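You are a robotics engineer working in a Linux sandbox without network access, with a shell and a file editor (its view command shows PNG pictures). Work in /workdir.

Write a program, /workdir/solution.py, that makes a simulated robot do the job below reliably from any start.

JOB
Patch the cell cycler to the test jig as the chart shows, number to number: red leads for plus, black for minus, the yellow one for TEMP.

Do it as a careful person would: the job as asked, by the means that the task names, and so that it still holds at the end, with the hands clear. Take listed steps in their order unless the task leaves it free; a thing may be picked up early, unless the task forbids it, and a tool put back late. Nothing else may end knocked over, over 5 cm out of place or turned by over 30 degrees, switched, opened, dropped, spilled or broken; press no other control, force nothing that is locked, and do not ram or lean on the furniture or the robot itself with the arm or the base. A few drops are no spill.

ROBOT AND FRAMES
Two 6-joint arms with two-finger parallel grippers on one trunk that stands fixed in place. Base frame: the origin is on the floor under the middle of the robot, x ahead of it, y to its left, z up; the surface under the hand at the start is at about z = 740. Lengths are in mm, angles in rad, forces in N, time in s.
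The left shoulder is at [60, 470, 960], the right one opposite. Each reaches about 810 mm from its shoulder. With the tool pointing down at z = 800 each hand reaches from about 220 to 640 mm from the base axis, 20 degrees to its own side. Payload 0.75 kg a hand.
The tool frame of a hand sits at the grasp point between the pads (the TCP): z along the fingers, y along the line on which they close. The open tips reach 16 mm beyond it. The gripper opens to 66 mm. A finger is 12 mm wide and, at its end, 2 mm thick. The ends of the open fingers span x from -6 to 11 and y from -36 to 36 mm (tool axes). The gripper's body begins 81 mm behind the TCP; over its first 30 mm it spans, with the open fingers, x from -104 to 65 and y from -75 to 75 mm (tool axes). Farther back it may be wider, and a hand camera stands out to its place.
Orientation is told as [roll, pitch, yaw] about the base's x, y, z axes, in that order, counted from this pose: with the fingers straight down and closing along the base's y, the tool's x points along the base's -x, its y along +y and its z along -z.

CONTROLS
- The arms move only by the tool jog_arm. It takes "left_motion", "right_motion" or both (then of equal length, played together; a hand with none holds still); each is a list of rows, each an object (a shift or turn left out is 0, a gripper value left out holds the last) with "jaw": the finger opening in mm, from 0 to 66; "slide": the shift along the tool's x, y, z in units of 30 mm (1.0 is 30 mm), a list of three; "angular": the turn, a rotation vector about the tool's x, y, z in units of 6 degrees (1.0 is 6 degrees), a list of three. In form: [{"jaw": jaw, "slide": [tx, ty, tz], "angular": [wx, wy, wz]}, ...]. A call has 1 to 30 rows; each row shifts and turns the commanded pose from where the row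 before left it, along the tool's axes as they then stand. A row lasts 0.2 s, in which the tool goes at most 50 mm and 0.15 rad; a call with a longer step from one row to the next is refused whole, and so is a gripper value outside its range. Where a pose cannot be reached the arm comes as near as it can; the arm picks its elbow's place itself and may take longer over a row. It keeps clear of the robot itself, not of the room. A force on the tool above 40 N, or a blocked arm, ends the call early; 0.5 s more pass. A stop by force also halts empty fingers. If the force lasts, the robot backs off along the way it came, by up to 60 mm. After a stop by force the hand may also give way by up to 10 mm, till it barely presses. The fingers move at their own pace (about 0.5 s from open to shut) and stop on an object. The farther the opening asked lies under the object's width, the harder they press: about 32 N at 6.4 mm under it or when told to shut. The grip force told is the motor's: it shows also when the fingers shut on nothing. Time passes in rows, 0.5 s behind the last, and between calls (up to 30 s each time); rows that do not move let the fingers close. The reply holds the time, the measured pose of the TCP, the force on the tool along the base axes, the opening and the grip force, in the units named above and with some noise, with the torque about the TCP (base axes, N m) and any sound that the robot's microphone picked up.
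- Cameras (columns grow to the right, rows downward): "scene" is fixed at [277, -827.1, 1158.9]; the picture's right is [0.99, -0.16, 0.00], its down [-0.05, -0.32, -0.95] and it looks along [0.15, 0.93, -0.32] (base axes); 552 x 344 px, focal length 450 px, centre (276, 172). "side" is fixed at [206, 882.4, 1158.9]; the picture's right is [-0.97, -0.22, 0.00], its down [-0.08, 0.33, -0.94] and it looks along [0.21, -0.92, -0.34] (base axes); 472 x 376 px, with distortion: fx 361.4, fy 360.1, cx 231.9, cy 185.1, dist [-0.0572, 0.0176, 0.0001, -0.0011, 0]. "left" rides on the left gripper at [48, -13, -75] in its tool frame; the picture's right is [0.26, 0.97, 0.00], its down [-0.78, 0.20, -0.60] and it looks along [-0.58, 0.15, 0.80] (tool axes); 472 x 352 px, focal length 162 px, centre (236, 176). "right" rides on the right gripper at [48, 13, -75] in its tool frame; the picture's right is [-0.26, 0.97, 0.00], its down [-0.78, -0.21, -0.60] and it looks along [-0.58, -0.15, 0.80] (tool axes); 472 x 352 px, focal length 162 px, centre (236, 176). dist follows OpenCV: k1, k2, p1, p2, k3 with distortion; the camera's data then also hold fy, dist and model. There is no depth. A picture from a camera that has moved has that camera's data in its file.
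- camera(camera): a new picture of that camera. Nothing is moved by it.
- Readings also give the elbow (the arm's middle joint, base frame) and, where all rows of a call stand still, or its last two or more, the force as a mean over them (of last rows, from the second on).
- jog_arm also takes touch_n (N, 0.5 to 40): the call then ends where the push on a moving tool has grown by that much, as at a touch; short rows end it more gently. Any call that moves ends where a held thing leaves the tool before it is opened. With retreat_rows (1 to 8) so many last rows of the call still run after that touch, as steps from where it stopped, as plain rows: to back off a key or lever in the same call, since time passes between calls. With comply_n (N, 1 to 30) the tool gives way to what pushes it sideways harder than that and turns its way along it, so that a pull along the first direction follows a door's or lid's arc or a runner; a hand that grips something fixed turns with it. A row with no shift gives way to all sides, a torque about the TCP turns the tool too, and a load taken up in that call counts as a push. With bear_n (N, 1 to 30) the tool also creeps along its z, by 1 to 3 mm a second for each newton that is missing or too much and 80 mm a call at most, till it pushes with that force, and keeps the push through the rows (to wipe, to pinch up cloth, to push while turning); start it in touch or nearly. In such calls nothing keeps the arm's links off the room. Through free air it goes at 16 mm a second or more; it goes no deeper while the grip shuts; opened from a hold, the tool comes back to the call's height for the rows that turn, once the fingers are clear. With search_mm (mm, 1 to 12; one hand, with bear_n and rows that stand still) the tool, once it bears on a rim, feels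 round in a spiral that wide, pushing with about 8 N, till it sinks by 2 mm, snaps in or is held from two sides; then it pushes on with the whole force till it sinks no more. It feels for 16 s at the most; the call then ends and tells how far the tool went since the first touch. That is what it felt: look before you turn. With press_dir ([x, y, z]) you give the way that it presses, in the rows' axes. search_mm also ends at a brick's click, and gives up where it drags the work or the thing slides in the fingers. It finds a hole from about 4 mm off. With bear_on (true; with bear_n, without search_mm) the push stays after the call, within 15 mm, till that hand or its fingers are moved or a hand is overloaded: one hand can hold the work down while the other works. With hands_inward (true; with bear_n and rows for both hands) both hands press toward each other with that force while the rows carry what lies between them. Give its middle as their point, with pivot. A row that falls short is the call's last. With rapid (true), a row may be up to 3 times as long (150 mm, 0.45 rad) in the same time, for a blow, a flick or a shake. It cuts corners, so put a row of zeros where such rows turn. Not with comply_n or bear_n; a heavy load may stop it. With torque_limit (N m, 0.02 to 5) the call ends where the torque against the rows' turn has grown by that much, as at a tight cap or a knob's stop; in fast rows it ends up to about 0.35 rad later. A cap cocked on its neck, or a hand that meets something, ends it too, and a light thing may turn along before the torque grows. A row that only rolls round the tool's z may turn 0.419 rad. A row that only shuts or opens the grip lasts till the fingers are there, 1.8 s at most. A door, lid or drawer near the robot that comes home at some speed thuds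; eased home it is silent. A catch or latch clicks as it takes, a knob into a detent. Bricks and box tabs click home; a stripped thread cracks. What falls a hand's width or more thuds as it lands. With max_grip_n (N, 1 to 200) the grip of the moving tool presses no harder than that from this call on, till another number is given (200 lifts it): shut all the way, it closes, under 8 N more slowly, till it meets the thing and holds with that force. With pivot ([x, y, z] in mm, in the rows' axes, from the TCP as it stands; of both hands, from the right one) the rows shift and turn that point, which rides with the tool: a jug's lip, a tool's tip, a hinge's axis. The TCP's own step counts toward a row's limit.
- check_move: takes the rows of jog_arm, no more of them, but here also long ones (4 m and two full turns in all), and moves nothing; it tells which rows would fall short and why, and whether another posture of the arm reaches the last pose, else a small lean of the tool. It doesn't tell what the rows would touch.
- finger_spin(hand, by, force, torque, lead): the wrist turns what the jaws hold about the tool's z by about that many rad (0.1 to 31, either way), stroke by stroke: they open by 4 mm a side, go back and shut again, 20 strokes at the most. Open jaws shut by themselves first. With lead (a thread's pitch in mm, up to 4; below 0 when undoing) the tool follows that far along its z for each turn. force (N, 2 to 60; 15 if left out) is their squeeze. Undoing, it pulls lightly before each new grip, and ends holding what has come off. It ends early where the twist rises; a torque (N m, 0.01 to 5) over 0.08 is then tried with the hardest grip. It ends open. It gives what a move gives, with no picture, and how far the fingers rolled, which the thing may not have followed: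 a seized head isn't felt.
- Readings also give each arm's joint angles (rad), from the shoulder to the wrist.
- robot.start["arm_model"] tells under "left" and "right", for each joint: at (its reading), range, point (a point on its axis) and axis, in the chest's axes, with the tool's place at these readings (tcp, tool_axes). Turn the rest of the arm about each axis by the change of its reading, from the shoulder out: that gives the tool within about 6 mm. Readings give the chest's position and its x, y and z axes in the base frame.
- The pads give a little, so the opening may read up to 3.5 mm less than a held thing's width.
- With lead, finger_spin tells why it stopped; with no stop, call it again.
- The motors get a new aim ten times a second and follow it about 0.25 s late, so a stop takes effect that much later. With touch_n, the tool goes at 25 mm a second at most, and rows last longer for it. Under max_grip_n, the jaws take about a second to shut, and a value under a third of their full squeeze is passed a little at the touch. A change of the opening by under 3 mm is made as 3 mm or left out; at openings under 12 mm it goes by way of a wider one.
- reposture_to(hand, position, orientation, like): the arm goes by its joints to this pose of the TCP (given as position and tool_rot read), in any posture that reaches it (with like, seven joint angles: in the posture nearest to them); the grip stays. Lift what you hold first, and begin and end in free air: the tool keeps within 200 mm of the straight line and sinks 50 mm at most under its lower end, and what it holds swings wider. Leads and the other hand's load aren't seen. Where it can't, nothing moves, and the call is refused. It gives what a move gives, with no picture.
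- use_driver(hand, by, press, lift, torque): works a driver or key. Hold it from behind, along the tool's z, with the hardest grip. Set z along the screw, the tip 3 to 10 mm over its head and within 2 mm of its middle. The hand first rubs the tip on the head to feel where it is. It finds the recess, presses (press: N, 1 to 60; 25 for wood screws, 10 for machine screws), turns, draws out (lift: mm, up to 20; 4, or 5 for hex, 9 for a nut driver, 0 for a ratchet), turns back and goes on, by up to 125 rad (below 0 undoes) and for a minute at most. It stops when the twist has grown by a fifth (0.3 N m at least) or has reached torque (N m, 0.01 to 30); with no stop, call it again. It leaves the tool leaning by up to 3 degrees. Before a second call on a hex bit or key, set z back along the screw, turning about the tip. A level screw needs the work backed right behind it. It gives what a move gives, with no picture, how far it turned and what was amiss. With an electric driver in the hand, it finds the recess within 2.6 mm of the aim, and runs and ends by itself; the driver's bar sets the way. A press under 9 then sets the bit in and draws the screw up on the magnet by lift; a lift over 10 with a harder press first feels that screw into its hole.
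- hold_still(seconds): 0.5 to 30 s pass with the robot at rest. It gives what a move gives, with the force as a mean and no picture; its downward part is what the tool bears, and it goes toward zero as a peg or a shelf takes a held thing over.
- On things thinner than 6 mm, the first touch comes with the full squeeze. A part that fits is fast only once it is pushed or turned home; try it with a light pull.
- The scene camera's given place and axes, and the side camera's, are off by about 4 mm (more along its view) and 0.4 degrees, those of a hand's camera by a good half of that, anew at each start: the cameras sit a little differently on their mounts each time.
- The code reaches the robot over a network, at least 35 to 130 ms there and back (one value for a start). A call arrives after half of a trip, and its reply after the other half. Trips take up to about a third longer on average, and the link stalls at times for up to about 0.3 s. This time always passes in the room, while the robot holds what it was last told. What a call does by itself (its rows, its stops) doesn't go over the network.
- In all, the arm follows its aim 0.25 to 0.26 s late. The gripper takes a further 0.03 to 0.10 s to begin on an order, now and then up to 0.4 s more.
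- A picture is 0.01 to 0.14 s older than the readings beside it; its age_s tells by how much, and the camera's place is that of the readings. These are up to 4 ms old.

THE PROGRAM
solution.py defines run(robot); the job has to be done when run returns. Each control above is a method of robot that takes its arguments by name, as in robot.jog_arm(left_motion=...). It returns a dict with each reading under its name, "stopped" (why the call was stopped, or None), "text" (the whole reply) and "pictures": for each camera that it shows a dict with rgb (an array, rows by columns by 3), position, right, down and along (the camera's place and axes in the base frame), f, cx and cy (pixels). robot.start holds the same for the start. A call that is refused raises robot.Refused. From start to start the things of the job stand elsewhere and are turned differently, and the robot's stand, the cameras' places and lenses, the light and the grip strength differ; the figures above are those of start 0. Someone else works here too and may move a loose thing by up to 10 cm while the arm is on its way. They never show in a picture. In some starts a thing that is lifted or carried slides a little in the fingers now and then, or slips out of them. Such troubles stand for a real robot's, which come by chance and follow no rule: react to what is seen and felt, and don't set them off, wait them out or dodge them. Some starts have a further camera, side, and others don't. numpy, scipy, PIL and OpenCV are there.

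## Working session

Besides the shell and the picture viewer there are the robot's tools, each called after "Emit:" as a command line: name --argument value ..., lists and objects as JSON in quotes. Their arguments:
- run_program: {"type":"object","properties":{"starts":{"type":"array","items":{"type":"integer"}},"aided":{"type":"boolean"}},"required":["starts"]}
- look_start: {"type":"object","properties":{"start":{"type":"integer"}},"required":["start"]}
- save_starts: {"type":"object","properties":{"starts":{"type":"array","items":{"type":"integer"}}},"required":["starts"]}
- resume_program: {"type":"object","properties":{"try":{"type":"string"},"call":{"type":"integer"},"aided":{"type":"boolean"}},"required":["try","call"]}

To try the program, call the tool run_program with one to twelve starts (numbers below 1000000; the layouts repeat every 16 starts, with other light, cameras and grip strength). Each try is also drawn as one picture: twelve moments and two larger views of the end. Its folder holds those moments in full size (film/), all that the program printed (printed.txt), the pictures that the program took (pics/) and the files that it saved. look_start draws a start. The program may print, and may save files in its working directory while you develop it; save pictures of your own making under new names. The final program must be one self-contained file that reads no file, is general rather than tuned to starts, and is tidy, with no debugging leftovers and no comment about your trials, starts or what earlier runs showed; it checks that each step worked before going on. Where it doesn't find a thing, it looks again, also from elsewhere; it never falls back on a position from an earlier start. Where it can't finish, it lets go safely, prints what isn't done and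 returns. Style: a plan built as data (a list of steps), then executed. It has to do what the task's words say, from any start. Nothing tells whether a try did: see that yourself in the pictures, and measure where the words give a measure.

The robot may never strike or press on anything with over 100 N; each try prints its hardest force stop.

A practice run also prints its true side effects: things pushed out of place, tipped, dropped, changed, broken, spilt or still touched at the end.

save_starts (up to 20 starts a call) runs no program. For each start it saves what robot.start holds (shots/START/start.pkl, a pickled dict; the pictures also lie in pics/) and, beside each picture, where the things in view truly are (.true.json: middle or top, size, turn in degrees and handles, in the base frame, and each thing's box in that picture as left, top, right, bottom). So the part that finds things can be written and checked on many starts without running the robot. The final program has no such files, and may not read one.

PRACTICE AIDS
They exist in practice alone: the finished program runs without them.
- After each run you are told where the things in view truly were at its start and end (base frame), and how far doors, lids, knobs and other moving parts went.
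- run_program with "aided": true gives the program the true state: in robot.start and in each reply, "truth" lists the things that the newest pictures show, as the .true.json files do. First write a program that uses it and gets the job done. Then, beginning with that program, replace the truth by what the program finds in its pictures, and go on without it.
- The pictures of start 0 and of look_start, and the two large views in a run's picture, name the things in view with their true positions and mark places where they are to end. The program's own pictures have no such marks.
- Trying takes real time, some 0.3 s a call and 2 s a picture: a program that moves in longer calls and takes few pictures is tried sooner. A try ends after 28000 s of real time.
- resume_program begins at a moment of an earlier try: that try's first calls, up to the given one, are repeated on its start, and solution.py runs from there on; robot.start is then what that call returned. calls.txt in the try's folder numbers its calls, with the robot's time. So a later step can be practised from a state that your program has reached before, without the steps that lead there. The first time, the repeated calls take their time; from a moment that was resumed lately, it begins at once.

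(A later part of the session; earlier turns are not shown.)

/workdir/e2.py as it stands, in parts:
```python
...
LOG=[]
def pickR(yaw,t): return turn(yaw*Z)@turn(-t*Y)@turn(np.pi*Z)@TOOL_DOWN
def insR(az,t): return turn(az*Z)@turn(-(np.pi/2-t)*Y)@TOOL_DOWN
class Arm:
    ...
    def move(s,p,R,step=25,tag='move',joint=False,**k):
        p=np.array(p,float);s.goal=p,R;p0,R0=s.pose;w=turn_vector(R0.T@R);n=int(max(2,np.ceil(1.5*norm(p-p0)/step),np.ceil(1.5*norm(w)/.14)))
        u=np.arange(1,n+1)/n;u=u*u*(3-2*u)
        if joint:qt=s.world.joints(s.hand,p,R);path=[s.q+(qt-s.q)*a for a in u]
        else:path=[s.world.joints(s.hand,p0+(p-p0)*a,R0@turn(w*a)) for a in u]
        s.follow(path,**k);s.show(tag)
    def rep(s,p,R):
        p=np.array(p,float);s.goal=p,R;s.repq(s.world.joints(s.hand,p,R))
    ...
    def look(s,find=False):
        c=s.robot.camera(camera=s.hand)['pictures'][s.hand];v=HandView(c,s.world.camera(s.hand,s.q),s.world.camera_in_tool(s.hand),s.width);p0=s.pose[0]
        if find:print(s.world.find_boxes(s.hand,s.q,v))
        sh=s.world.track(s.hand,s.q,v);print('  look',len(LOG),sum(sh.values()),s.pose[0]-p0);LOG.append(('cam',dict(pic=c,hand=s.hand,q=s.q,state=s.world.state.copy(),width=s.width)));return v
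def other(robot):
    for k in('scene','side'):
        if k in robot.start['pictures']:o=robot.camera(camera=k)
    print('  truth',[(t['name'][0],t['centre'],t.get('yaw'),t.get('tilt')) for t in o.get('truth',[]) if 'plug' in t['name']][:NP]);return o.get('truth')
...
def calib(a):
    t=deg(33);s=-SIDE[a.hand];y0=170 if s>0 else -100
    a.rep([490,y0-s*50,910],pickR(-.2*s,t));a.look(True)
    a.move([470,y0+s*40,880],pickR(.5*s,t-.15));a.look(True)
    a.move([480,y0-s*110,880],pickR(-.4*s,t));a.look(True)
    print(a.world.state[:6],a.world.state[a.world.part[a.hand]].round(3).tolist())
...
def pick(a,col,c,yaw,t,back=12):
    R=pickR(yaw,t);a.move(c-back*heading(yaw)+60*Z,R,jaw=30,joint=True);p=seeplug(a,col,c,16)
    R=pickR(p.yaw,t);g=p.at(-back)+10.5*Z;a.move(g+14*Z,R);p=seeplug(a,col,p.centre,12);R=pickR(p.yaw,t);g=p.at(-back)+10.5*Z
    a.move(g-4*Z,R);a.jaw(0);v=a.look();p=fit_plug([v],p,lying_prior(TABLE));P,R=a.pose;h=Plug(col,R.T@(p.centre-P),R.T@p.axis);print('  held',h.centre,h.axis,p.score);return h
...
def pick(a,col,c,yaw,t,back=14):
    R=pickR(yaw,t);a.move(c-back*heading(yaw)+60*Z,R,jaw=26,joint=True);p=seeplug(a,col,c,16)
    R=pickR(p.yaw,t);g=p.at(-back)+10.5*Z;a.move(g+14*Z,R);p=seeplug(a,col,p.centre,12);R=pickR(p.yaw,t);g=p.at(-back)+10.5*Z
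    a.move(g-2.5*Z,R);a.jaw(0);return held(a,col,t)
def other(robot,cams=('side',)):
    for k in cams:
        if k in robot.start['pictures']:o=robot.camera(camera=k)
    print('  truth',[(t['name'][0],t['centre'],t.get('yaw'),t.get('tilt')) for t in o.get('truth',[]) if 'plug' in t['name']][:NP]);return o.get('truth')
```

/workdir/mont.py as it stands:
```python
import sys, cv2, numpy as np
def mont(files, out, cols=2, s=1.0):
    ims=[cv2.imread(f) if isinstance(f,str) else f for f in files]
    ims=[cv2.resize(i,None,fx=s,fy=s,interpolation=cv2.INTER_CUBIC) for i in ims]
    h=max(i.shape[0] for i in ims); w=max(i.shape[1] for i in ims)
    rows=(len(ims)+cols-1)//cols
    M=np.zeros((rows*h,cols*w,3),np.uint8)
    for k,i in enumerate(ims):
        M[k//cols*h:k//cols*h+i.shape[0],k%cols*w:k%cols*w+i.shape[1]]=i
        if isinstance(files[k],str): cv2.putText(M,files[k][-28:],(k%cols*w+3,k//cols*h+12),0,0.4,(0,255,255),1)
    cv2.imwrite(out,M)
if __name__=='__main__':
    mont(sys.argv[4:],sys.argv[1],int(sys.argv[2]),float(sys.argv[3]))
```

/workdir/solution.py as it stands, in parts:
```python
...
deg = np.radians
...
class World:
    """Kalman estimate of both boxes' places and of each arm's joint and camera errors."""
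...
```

```bash
cd /workdir; cut -c1-230 runs/006_start0/printed.txt | grep -v '^$' | grep -v look | tail -n +8
```

```text
[541.83 212.31   0.01 573.31 -58.45   0.04] [-0.004, -0.0, -0.0, -0.018, -0.04, -0.023, 0.0, -0.0, -0.0, -0.0, -0.001, -0.0, -0.057, 0.047, -0.086, 0.957, -0.433, 1.28, -0.001, -0.0, 0.0]
move t 16.1 p [407.66 338.88 809.99] err [ 0.61 -0.34  3.99] [-0.34 -0.53 -0.08] dq [ 3. 30. -1. -5.  4.  4.] F [ 4.5 -3.5 -3.5] w 26.1 0.1 None []
  plug [422.63 338.95 745.92] -3.1849957422765613 0.8373602251211802
move t 17.5 p [410.53 337.92 773.14] err [ 1.88 -1.82  2.78] [-0.33 -0.62 -0.19] dq [ -2.  -2.  15. -13.  -4.  12.] F [-3.   2.6  3.3] w 26.1 0.2 None []
  plug [422.27 338.09 745.56] -4.337726422744178 1.0
move t 18.8 p [412.61 337.52 755.95] err [ 4.3  -1.63  2.49] [-0.18 -0.68 -0.01] dq [ 4.  2.  7.  7. -5. -7.] F [-3.9  1.3  4. ] w 26.1 0.1 None []
jaw t 19.8 p [412.99 337.38 755.73] err [ 4.68 -1.77  2.27] [-0.35 -0.77  0.1 ] dq [ 3.  3.  7. -3. -3.  5.] F [-3.   1.8  1.6] w 10.4 31.6 None []
  held 9.277238811875591 [24.39  2.9  27.17] 0.7333333333333333 0.920911
  truth [('r', [412.0, 333.0, 748.0], 84.0, 91), ('r', [409.0, 302.0, 746.0], 85.0, 90)]
move t 21.3 p [412.25 337.65 799.83] err [-0.74  0.27  4.11] [-0.42 -0.38 -0.13] dq [  0.  27.   4. -23.   2.  23.] F [ 4.3 -2.  -4.9] w 10.4 31.8 None []
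move t 22.6 p [432.25 288.4  835.64] err [ 2.25 -1.6   5.64] [-0.28 -0.88  0.05] dq [ -0.  32.  13. -18.  -3.  21.] F [-0.5  0.3 -3.1] w 10.4 31.6 None []
  held 9.28659883766642 [24.39  1.74 27.22] 0.8 0.90303737
move t 31.9 p [439.46 280.78 868.65] err [-0.54  0.78 -1.35] [ 0.01  0.13 -0.12] dq [-5.  5. -1. -2. -9.  0.] F [0.2 0.2 1.4] w 10.4 32.0 None []
  held 9.025538026539394 [24.08  1.17 27.22] 0.7 0.9560339
  truth [('r', [437.0, 278.0, 859.0], -78.0, 2), ('r', [435.0, 302.0, 747.0], -166.0, 82)]
move t 34.2 p [553.66 280.12 853.34] err [ 0.94  0.31 -1.19] [-0.02  0.27 -0.1 ] dq [ 1.  6. 12. -2. -1.  2.] F [-4.9  2.8  1.6] w 10.4 31.4 None []
  held 9.05182976008704 [24.03  1.07 27.35] 0.7333333333333333 0.98060715
OFF -6
move t 35.5 p [545.58 280.2  845.67] err [-1.04  0.61 -2.88] [ 0.15  0.27 -0.04] dq [-3.  7. -2.  3. -9. -2.] F [1.8 0.2 2.7] w 10.4 32.1 None []
move t 36.5 p [547.46 278.16 844.61] err [ 0.84 -1.44 -0.94] [-0.18 -0.05  0.03] dq [-1.  8. 11.  6. -8. -2.] F [-3.8  3.4  2.9] w 10.4 32.0 None []
move t 37.5 p [547.46 279.62 842.19] err [0.84 0.03 3.64] [-0.19 -0.88  0.16] dq [ 5. -1. -2. -7.  3. 11.] F [ 1.1 -2.9  6.3] w 10.4 32.1 None []
  truth [('r', [545.0, 276.0, 833.0], -77.0, 1), ('r', [439.0, 303.0, 746.0], 27.0, 90)]
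  tip-S [-4.86 -0.2  -0.2 ]
push t 38.5 p [547.14 279.64 841.98] err [0.52 0.05 3.43] [-0.07 -0.93  0.04] dq [  5. -16.  -4. -16.  11.  13.] F [ 1.5 -1.2 12.4] w 10.4 32.3 None []
  tip-S [-4.91  0.01 -0.41]
OFF -4.5
move t 39.5 p [546.68 279.69 849.72] err [-0.99 -0.25  1.17] [-0.37 -0.16 -0.01] dq [  5.  38.  22. -13.   5.  20.] F [ 1.5 -1.5 -4.1] w 10.4 31.5 None []
move t 40.5 p [546.72 282.4  842.91] err [-0.95  2.46 -2.64] [0.16 0.44 0.43] dq [ 2.  6. 18. -5. -7. 13.] F [-5.1  2.8  2.7] w 10.4 31.9 None []
move t 41.6 p [549.32 280.36 842.53] err [1.66 0.41 3.98] [-0.12 -0.22  0.18] dq [ -5.  -4.  12.  17. -10. -17.] F [-4.4  4.1  3.7] w 10.4 31.9 None []
  truth [('r', [547.0, 276.0, 833.0], -77.0, 1), ('r', [439.0, 303.0, 746.0], 27.0, 90)]
  tip-S [-2.92  0.26 -0.17]
push t 42.5 p [549.54 279.66 841.74] err [ 1.87 -0.28  3.19] [-0.04 -0.72  0.19] dq [ -2. -14.   9.  -2.   7.  -2.] F [-10.1   5.   15. ] w 10.4 32.4 None []
  tip-S [-2.2  -0.28 -0.69]
OFF -3.5
move t 43.5 p [547.44 281.93 847.07] err [-1.22  1.95 -1.48] [ 0.08  0.47 -0.07] dq [ 0. 40.  1. -4. -1.  3.] F [ 4.6 -3.2 -3.7] w 10.4 32.0 None []
move t 44.5 p [548.8  280.93 845.75] err [0.13 0.95 0.2 ] [-0.43 -0.03  0.14] dq [ -6.   1.  19.   0. -11.   6.] F [-4.8  3.5  2.6] w 10.4 32.0 None []
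move t 45.6 p [549.35 279.9  842.11] err [ 0.69 -0.08  3.56] [-0.41 -0.36  0.13] dq [-4. -4. 17.  5. -8. -1.] F [-4.2  4.3  4.2] w 10.4 31.9 None []
  truth [('r', [547.0, 276.0, 833.0], -77.0, 1), ('r', [439.0, 303.0, 746.0], 27.0, 90)]
  tip-S [-2.58 -0.11 -0.14]
push t 46.6 p [549.91 279.78 842.12] err [ 1.25 -0.19  3.57] [-0.01 -0.73  0.3 ] dq [ -1. -15.  10.   1.   8.  -2.] F [-11.5   5.9  14.9] w 10.4 32.0 None []
  tip-S [-1.81 -0.15 -0.31]
OFF -2.7
move t 47.5 p [546.72 280.81 846.79] err [-2.65  0.75 -1.76] [0.08 0.41 0.22] dq [ 7. 41.  1.  5.  7.  3.] F [ 4.4 -3.5 -5. ] w 10.4 32.3 None []
move t 48.5 p [548.96 279.34 843.95] err [-0.4  -0.72 -1.6 ] [-0.17  0.19 -0.24] dq [ 4.  5. 17. -0.  3.  1.] F [-4.2  2.6  1.5] w 10.4 31.7 None []
move t 49.7 p [551.72 279.32 842.02] err [ 2.36 -0.74  3.47] [-0.27 -0.63 -0.08] dq [-5.  0. 12. -4. -6.  3.] F [-4.   3.3  5. ] w 10.4 31.9 None []
  truth [('r', [550.0, 275.0, 833.0], -78.0, 1), ('r', [439.0, 303.0, 746.0], 27.0, 90)]
  tip-S [ 0.03 -0.86 -0.06]
push t 50.7 p [552.04 279.34 842.3 ] err [ 2.67 -0.72  3.74] [-0.   -0.69 -0.01] dq [ -3. -13.   6.  -2.   3.  -5.] F [-8.1  3.8 13.6] w 10.4 32.0 None []
  tip-S [ 0.39 -0.72 -0.14]
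OFF -2
move t 51.6 p [549.75 281.39 847.84] err [-0.3   1.21 -0.71] [0.03 0.22 0.  ] dq [ 1. 42. -3. -4.  3.  5.] F [ 4.  -3.8 -4.7] w 10.4 31.8 None []
move t 52.6 p [551.95 278.11 847.81] err [ 1.91 -2.07  2.26] [-0.02 -0.19 -0.13] dq [ -1.   3.   7.  15.  -9. -17.] F [-4.8  3.3  2.2] w 10.4 32.0 None []
move t 53.7 p [550.24 280.25 842.27] err [0.19 0.06 3.72] [-0.08 -0.38  0.24] dq [  6.  -4.  -4.  13.  -3. -10.] F [ 1.  -1.2  6.6] w 10.4 32.1 None []
  truth [('r', [548.0, 276.0, 833.0], -78.0, 1), ('r', [439.0, 303.0, 746.0], 27.0, 90)]
  tip-S [-1.61 -0.13 -0.05]
push t 54.7 p [550.27 280.12 842.37] err [ 0.22 -0.06  3.82] [ 0.12 -0.59 -0.04] dq [  6. -19.  -5.  -1.   5.  -4.] F [-3.6  0.1 11.6] w 10.4 31.6 None []
  tip-S [-1.42  0.   -0.07]
OFF -1.3
move t 55.7 p [551.69 280.51 848.94] err [0.96 0.17 0.39] [-0.14  0.09 -0.15] dq [ 1. 42. 14. -7. -1.  6.] F [-0.7 -0.4 -3.7] w 10.4 31.9 None []
move t 56.6 p [550.15 282.39 845.22] err [-0.58  2.04 -0.33] [0.14 0.11 0.02] dq [-6.  1.  0.  3. -9. -5.] F [ 1.5 -1.1  2.3] w 10.4 31.9 None []
move t 57.7 p [552.07 280.59 842.21] err [1.34 0.24 3.66] [-0.25 -0.33 -0.02] dq [ -6.  -4.  16.   4. -10.  -5.] F [-4.1  3.1  4.5] w 10.4 32.3 None []
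  truth [('r', [550.0, 276.0, 833.0], -77.0, 2), ('r', [439.0, 304.0, 746.0], 27.0, 90)]
  tip-S [ 0.29  0.14 -0.03]
push t 58.7 p [552.92 280.77 842.12] err [2.2  0.42 3.57] [-0.23 -0.69  0.19] dq [ -5. -15.  10.  -6.   2.   3.] F [-1.5  2.8  7.8] w 10.4 31.9 None []
  tip-S [ 1.31  0.31 -0.32]
OFF -0.6
move t 59.7 p [548.9  281.52 848.95] err [-2.39  1.16  0.4 ] [-0.18  0.11 -0.02] dq [ -3.  35.   6. -11.   4.  16.] F [ 5.  -2.8 -4.1] w 10.4 31.7 None []
move t 60.8 p [551.47 280.21 847.96] err [ 0.18 -0.15  2.41] [-0.15 -0.07  0.2 ] dq [ -2.  -2.  15.  18.  -8. -14.] F [-3.3  2.8  2.9] w 10.4 31.7 None []
move t 61.9 p [553.79 281.95 841.5 ] err [2.5  1.58 2.95] [-0.29 -0.3   0.19] dq [ -2.  -1.  12.   4. -11.  -4.] F [-4.1  1.8  3.4] w 10.4 32.1 None []
  truth [('r', [552.0, 278.0, 832.0], -77.0, 2), ('r', [439.0, 304.0, 746.0], 27.0, 90)]
  tip-S [ 2.08  1.53 -1.2 ]
push t 62.8 p [554.02 281.84 837.87] err [ 2.73  1.48 -0.68] [-0.31 -0.59  0.15] dq [ -2.  -6.  10. -23.   2.  22.] F [-0.4  1.   6.6] w 10.4 32.0 None []
  tip-S [ 2.49  1.32 -4.59]
push t 63.6 p [554.25 281.71 835.42] err [ 2.95  1.35 -3.13] [-0.16 -0.23  0.26] dq [ -1.  -8.   3. -15.   3.  12.] F [ 2.6 -0.7  6.6] w 10.4 32.2 None []
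  truth [('r', [553.0, 277.0, 826.0], -77.0, 2), ('r', [439.0, 304.0, 746.0], 27.0, 90)]
  tip-S [ 2.55  1.11 -7.13]
push t 64.5 p [554.57 281.67 834.25] err [ 3.27  1.31 -4.3 ] [-0.01 -0.27  0.06] dq [ -2. -12.   1. -25.   7.  16.] F [ 0.4 -0.3  9. ] w 10.4 32.0 None []
  truth [('r', [553.0, 277.0, 825.0], -77.0, 2), ('r', [439.0, 303.0, 746.0], 27.0, 90)]
  tip-S [ 2.74  1.29 -8.14]
push t 65.5 p [554.63 281.43 833.64] err [ 3.34  1.07 -4.91] [-0.03  0.02  0.25] dq [ -1. -18.  -5. -12.   7.   4.] F [ 1.   1.2 12.3] w 10.4 32.0 None []
  truth [('r', [553.0, 277.0, 824.0], -77.0, 2), ('r', [439.0, 303.0, 746.0], 27.0, 90)]
  tip-S [ 2.73  1.27 -9.  ]
push t 66.5 p [554.65 281.79 833.16] err [ 3.35  1.43 -5.39] [0.06 0.08 0.26] dq [ -2. -25.  -7. -14.  10.   2.] F [ 1.2  0.3 13.8] w 10.4 32.0 None []
  truth [('r', [553.0, 277.0, 823.0], -77.0, 2), ('r', [439.0, 303.0, 746.0], 27.0, 90)]
  tip-S [ 2.66  1.3  -9.56]
push t 67.5 p [554.6  281.62 832.69] err [ 3.31  1.26 -5.86] [0.1  0.12 0.1 ] dq [ -2. -33.  -8. -20.  11.   3.] F [ 2.8 -0.1 15.3] w 10.4 31.9 None []
  truth [('r', [553.0, 277.0, 823.0], -77.0, 2), ('r', [439.0, 303.0, 746.0], 27.0, 90)]
  tip-S [ 2.63  1.28 -9.96]
push t 68.4 p [553.69 281.57 828.53] err [  2.4    1.21 -10.02] [0.12 0.59 0.24] dq [ -2. -33. -11. -16.  13.   3.] F [ 6.3  0.1 13.7] w 10.4 31.8 None ['heard: snap']
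  truth [('r', [552.0, 277.0, 819.0], -78.0, 0), ('r', [439.0, 303.0, 746.0], 27.0, 90)]
  tip-S [  1.43   1.4  -14.14]
push t 69.4 p [553.81 281.64 828.62] err [ 2.52  1.28 -9.93] [0.19 0.59 0.29] dq [ -1. -40. -14. -15.  16.  -0.] F [ 5.6  0.  18.5] w 10.4 31.9 None []
  truth [('r', [552.0, 277.0, 819.0], -78.0, 0), ('r', [439.0, 303.0, 746.0], 27.0, 90)]
  tip-S [  1.5    1.39 -14.15]
push t 70.5 p [553.88 281.69 828.39] err [  2.59   1.33 -10.16] [0.33 0.57 0.23] dq [ -1. -47. -15. -18.  20.  -1.] F [ 5.4  0.3 23.4] w 10.4 32.3 None []
  truth [('r', [552.0, 277.0, 819.0], -78.0, 0), ('r', [439.0, 303.0, 746.0], 27.0, 90)]
  tip-S [  1.61   1.52 -14.16]
push t 71.5 p [553.89 281.64 828.49] err [  2.6    1.28 -10.06] [0.19 0.55 0.43] dq [ -0. -55. -18. -16.  24.  -1.] F [ 4.7 -0.5 28.1] w 10.4 32.0 None []
  truth [('r', [552.0, 277.0, 819.0], -78.0, 0), ('r', [439.0, 303.0, 746.0], 27.0, 90)]
  tip-S [  1.65   1.42 -14.19]
relax t 72.6 p [553.63 281.   828.06] err [  2.34   0.64 -10.49] [0.22 0.55 0.54] dq [ 3. 25.  4.  6.  2. -2.] F [-0.4  1.9  0.5] w 10.4 32.4 None []
jaw t 73.7 p [552.69 280.59 827.9 ] err [  1.4    0.23 -10.65] [0.18 0.5  0.68] dq [ 6. 25.  5.  9.  4.  1.] F [-1.4  1.2 -0.8] w 28.4 0.0 None []
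  truth [('r', [552.0, 277.0, 819.0], -78.0, 0), ('r', [439.0, 303.0, 746.0], 27.0, 90)]
move t 75.3 p [492.36 280.12 843.54] err [-0.38 -0.45  0.27] [-0.34  0.08  0.4 ] dq [-1. 42. -7.  6. -8. -6.] F [ 4.8 -2.6 -5. ] w 28.4 0.0 None []
  truth [('r', [552.0, 277.0, 819.0], -78.0, 0), ('r', [439.0, 303.0, 746.0], 27.0, 90)]
move t 77.4 p [390.75 282.96 892.79] err [-1.99  2.39  4.52] [-0.32 -0.31  0.38] dq [-0. 23.  4.  6. -2.  2.] F [ 4.1 -2.8 -3.3] w 28.4 0.0 None []
  truth [('r', [552.0, 277.0, 819.0], -78.0, 0), ('r', [439.0, 303.0, 746.0], 27.0, 90)]
move t 86.8 p [451.46 228.79 900.95] err [ 1.46 -1.21  0.95] [-0.17 -0.03  0.34] dq [4. 7. 7. 1. 9. 7.] F [-4.6  3.3 -0.3] w 66.1 0.1 None []
  truth [('r', [552.0, 277.0, 819.0], -78.0, 0), ('r', [439.0, 303.0, 746.0], 27.0, 90)]
```

```bash
cd /workdir; P=runs/006_start0/pics; ls $P | tail -24 | grep png; python mont.py v/m.png 3 1.3 $(ls $P/*.png | tail -9)
```

```text
112_left.png
113_side.png
116_left.png
118_left.png
119_side.png
121_left.png
122_side.png
124_left.png
125_side.png
129_left.png
130_scene.png
131_side.png
```

View /workdir/v/m.png

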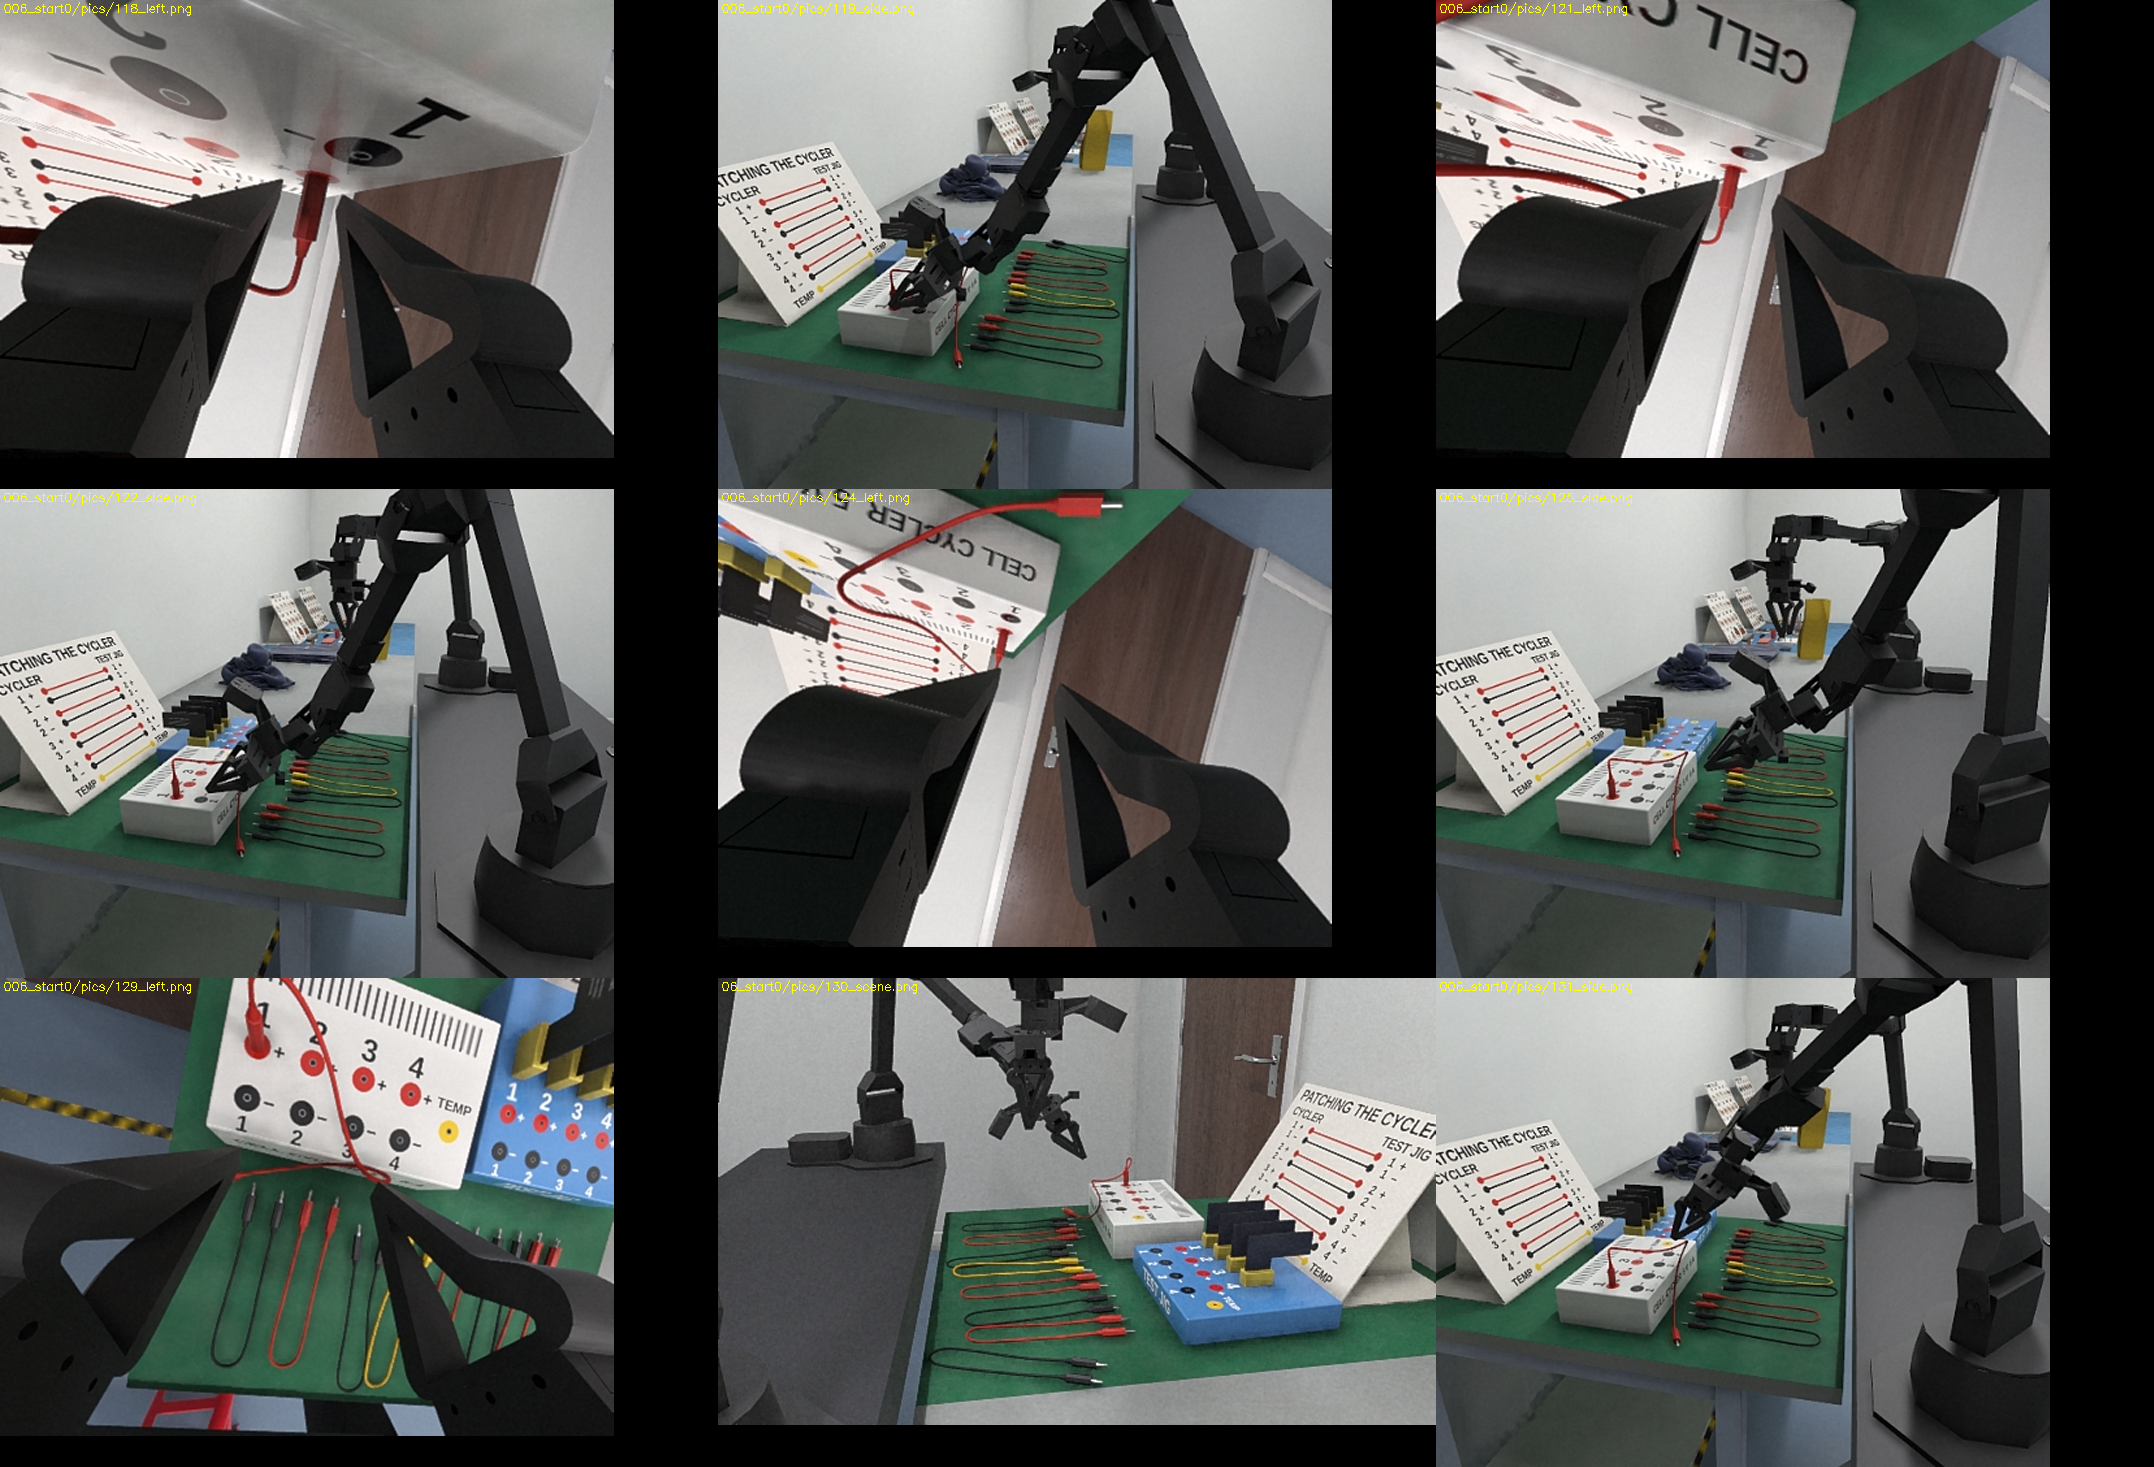

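```bash
cd /workdir; cat src/[123]*.py e2.py > solution.py; cat >> solution.py <<'E'
def run(robot):
  try:
    W=World(robot.start);a=Arm(robot,W,'left');b=Arm(robot,W,'right');t=deg(33)
    b.rep([400,-200,900],insR(0,t));b.look();calib(b);b.move([330,-150,860],insR(.5,t),joint=True)
    a.rep([510,200,900],insR(0,t));a.look();calib(a)
    h=pick(a,'red',np.array([421,338,746.]),deg(-5),t);other(robot);p,R=a.pose
    a.move(p+40*Z,R);a.move([400,290,950],R);other(robot);a.move([390,270,1200],R,step=20)
    for i in range(8):
        other(robot);robot.hold_still(seconds=.5)
    a.look()
    a.move([390,120,1200],pickR(-.5,t),step=15)
    for i in range(6):
        other(robot);robot.hold_still(seconds=.5)
    a.look();b.look();b.move([330,60,830],insR(.6,t));b.look();other(robot,('scene','side'))
    b.move([300,-50,830],insR(.6,t))
    a.move([390,150,1160],insR(-.5,t),joint=True)
    for i in range(8):
        other(robot);robot.hold_still(seconds=.5)
    a.look();b.look();b.move([330,50,830],insR(.6,t));b.look();other(robot,('scene','side'))
  finally:
    pickle.dump(LOG,open('log.pkl','wb'))
    print('\n'*3000)
E
```

```text
(no output)
```

Emit:
run_program --starts '[0]' --aided true

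```text
start 0: the program ran to its end; ended at 95 s after 91 calls; force stops 0; side effects: patch red a is still touched; picture: runs/007_start0/film.png
truly, at the start (base frame, mm): red lead middle [297.0, 329.0, 742.0]; red plug middle [412.0, 335.0, 746.0], turned 85.0 degrees; red plug middle [409.0, 302.0, 746.0], turned 85.0 degrees; black lead middle [304.0, 254.0, 742.0]; black plug middle [418.0, 265.0, 746.0], turned 88.0 degrees; black plug middle [417.0, 232.0, 746.0], turned 88.0 degrees; red lead middle [312.0, 187.0, 742.0]; red plug middle [425.0, 200.0, 746.0], turned 88.0 degrees; red plug middle [425.0, 167.0, 746.0], turned 88.0 degrees; black lead middle [284.0, 102.0, 742.0]; black plug middle [397.0, 129.0, 746.0], turned 97.0 degrees; black plug middle [397.0, 96.0, 746.0], turned 90.0 degrees; yellow lead middle [296.0, 57.0, 743.0]; yellow plug middle [407.0, 63.0, 746.0], turned 82.0 degrees; yellow plug middle [411.0, 29.0, 746.0], turned 84.0 degrees; red lead middle [312.0, -16.0, 742.0]
truly, at the end (base frame, mm): red lead middle [392.0, 120.0, 1034.0]; red plug middle [386.0, 148.0, 1147.0], turned -130.0 degrees; red plug middle [401.0, 114.0, 832.0], turned 13.0 degrees; black lead middle [304.0, 254.0, 742.0]; black plug middle [418.0, 265.0, 746.0], turned 88.0 degrees; black plug middle [417.0, 232.0, 746.0], turned 88.0 degrees; red lead middle [312.0, 187.0, 742.0]; red plug middle [425.0, 200.0, 746.0], turned 88.0 degrees; red plug middle [425.0, 167.0, 746.0], turned 88.0 degrees; black lead middle [284.0, 102.0, 742.0]; black plug middle [397.0, 129.0, 746.0], turned 97.0 degrees; black plug middle [397.0, 96.0, 746.0], turned 90.0 degrees; yellow lead middle [296.0, 57.0, 743.0]; yellow plug middle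 [407.0, 63.0, 746.0], turned 82.0 degrees; yellow plug middle [411.0, 29.0, 746.0], turned 84.0 degrees; red lead middle [312.0, -16.0, 742.0]
```

```bash
cd /workdir; cut -c1-230 runs/007_start0/printed.txt | grep -v '^$' | grep -v look | tail -n +14; ls runs/007_start0/pics/*.png | xargs -n1 basename | tr '\n' ' '
```

```text
['cycler']
move t 32.8 p [480.4   58.52 878.65] err [ 0.4  -1.48 -1.35] [0.18 0.23 0.  ] dq [-2. 11.  4. -0. 15.  3.] F [-5.1  4.9  1.1] w 66.1 0.1 None []
['jig']
[538.42 208.58  -0.01 566.66 -62.53   0.03] [0.004, -0.002, 0.004, -0.018, -0.042, -0.025, 0.0, 0.0, -0.0, 0.0, -0.001, -0.001, -0.131, 0.552, -0.077, 0.512, -0.193, 0.556, -0.001, 0.001, 0.0]
move t 37.1 p [409.08 339.96 809.27] err [2.02 0.74 3.27] [-0.28 -0.48 -0.19] dq [ -3.  34.  -5. -15.  -0.   7.] F [ 4.2 -3.3 -2.5] w 26.1 0.0 None []
  plug [420.65 335.7  745.72] -3.610328101056632 0.9666666666666667
move t 38.7 p [409.48 333.96 772.68] err [ 2.8  -2.62  2.55] [-0.39 -0.47  0.01] dq [-1. -0.  9.  7. -8. -3.] F [-2.9  2.   3.7] w 26.1 0.1 None []
  plug [420.   335.53 745.93] -4.703178180072925 0.8117092907428741
move t 39.9 p [406.6  338.07 755.58] err [0.56 1.39 1.73] [-0.16 -0.16  0.29] dq [-0. -3. -2.  5. -8. -3.] F [ 2.3 -1.3  1.4] w 26.1 0.1 None []
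jaw t 40.8 p [407.18 338.94 755.14] err [1.14 2.26 1.3 ] [-0.01 -0.28 -0.  ] dq [ -4.  -1.  -2. -10.  -6.   3.] F [-0.1 -0.7  4.6] w 10.4 32.1 None []
  held 13.770963472351244 [27.93  1.78 30.02] 0.7666666666666667 0.9304574
  truth [('r', [412.0, 337.0, 747.0], 86.0, 91), ('r', [409.0, 302.0, 746.0], 85.0, 90)]
move t 42.5 p [406.5  338.52 798.31] err [-0.68 -0.42  3.17] [-0.05 -0.17 -0.38] dq [ -4.  30.  -0.   6.   2. -11.] F [ 2.4 -1.5 -4.4] w 10.4 32.5 None []
move t 45.1 p [399.82 288.52 954.18] err [-0.18 -1.48  4.18] [-0.24 -0.56 -0.03] dq [  3.  35.  14. -11.  -4.  15.] F [ 0.9  0.2 -4.5] w 10.4 32.2 None []
  truth [('r', [406.0, 286.0, 947.0], 86.0, 92), ('r', [408.0, 293.0, 746.0], 88.0, 90)]
move t 49.6 p [ 389.29  269.73 1200.91] err [-0.71 -0.27  0.91] [-0.09  0.04 -0.32] dq [-3.  1. 14.  2. -7. -1.] F [-3.7  4.7 -5.6] w 10.4 32.2 None []
  truth [('r', [396.0, 267.0, 1193.0], 86.0, 91), ('r', [293.0, 265.0, 833.0], -79.0, 5)]
  truth [('r', [396.0, 267.0, 1193.0], 86.0, 91), ('r', [312.0, 267.0, 830.0], -78.0, 2)]
  truth [('r', [396.0, 267.0, 1193.0], 86.0, 91), ('r', [322.0, 268.0, 829.0], -77.0, 0)]
  truth [('r', [396.0, 267.0, 1194.0], 86.0, 91), ('r', [328.0, 269.0, 828.0], -77.0, 1)]
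  truth [('r', [396.0, 266.0, 1194.0], 86.0, 91), ('r', [329.0, 269.0, 828.0], -77.0, 1)]
  truth [('r', [396.0, 266.0, 1194.0], 86.0, 91), ('r', [329.0, 269.0, 828.0], -77.0, 1)]
  truth [('r', [396.0, 266.0, 1194.0], 86.0, 91), ('r', [329.0, 269.0, 828.0], -77.0, 1)]
  truth [('r', [396.0, 266.0, 1194.0], 86.0, 91), ('r', [329.0, 269.0, 828.0], -77.0, 1)]
move t 62.5 p [ 388.97  120.29 1198.56] err [-1.03  0.29 -1.44] [ 0.18  0.5  -0.18] dq [-4.  4. 17.  3. -2.  1.] F [-4.8  6.  -7.3] w 10.4 32.2 None []
  truth [('r', [393.0, 113.0, 1190.0], 62.0, 90), ('r', [334.0, 194.0, 829.0], -106.0, 9)]
  truth [('r', [393.0, 113.0, 1191.0], 62.0, 90), ('r', [336.0, 168.0, 827.0], -104.0, 4)]
  truth [('r', [393.0, 112.0, 1191.0], 62.0, 90), ('r', [337.0, 154.0, 826.0], -102.0, 2)]
  truth [('r', [393.0, 112.0, 1191.0], 62.0, 90), ('r', [337.0, 147.0, 826.0], -102.0, 2)]
  truth [('r', [393.0, 112.0, 1191.0], 62.0, 90), ('r', [338.0, 145.0, 826.0], -102.0, 2)]
  truth [('r', [393.0, 112.0, 1191.0], 61.0, 90), ('r', [338.0, 145.0, 826.0], -102.0, 2)]
move t 72.7 p [327.89  60.22 828.83] err [-2.11  0.22 -1.17] [0.03 0.32 0.13] dq [-0.  3. 18. -4.  2. 10.] F [-0.3 -6.4  3.2] w 66.1 0.1 None []
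  truth [('r', [393.0, 112.0, 1191.0], 61.0, 90), ('r', [338.0, 145.0, 826.0], -102.0, 2)]
move t 74.9 p [299.08 -50.74 830.02] err [-0.92 -0.74  0.02] [-0.01 -0.1  -0.52] dq [ 10.  44.  -5.  24.   1. -12.] F [ 1.6  4.8 -5. ] w 66.1 0.0 None []
move t 82.9 p [ 388.29  152.05 1162.53] err [-1.71  2.05  2.53] [-0.31 -0.21  0.12] dq [-1. 32.  0.  0.  4.  0.] F [ 4.1 -4.9  1.7] w 10.4 31.5 None []
  truth [('r', [387.0, 148.0, 1148.0], -130.0, 0), ('r', [397.0, 107.0, 834.0], 12.0, 1)]
  truth [('r', [387.0, 148.0, 1147.0], -130.0, 1), ('r', [400.0, 112.0, 833.0], 12.0, 1)]
  truth [('r', [386.0, 148.0, 1147.0], -130.0, 1), ('r', [401.0, 114.0, 832.0], 13.0, 1)]
  truth [('r', [386.0, 148.0, 1147.0], -130.0, 1), ('r', [401.0, 114.0, 832.0], 13.0, 1)]
  truth [('r', [386.0, 148.0, 1147.0], -130.0, 1), ('r', [401.0, 114.0, 832.0], 13.0, 1)]
  truth [('r', [386.0, 148.0, 1147.0], -130.0, 1), ('r', [401.0, 114.0, 832.0], 13.0, 1)]
  truth [('r', [386.0, 148.0, 1147.0], -130.0, 1), ('r', [401.0, 114.0, 832.0], 13.0, 1)]
  truth [('r', [386.0, 148.0, 1147.0], -130.0, 1), ('r', [401.0, 114.0, 832.0], 13.0, 1)]
move t 94.2 p [328.48  51.05 829.92] err [-1.52  1.05 -0.08] [ 0.03 -0.01 -0.11] dq [ 8.  5. 13.  2. 10.  4.] F [-2.1 -6.2  2.2] w 66.1 0.1 None []
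  truth [('r', [386.0, 148.0, 1147.0], -130.0, 1), ('r', [401.0, 114.0, 832.0], 13.0, 1)]
000_left.png 000_right.png 000_scene.png 000_side.png 002_right.png 005_right.png 007_right.png 010_right.png 015_left.png 018_left.png 020_left.png 023_left.png 025_left.png 028_left.png 031_left.png 032_side.png 036_side.png 038_side.png 041_side.png 043_side.png 045_side.png 047_side.png 049_side.png 052_side.png 054_side.png 056_left.png 059_side.png 061_side.png 063_side.png 065_side.png 067_side.png 070_side.png 072_left.png 073_right.png 075_right.png 076_scene.png 077_side.png 082_side.png 084_side.png 086_side.png 088_side.png 091_side.png 093_side.png 095_side.png 097_side.png 099_left.png 100_right.png 103_right.png 104_scene.png 105_side.png 
```

```bash
cd /workdir; P=runs/007_start0/pics; python mont.py v/m.png 3 1.3 $P/{036_side,054_side,056_left,072_left,073_right,075_right,076_scene,077_side,100_right,103_right,104_scene,105_side}.png
```

```text
(no output)
```

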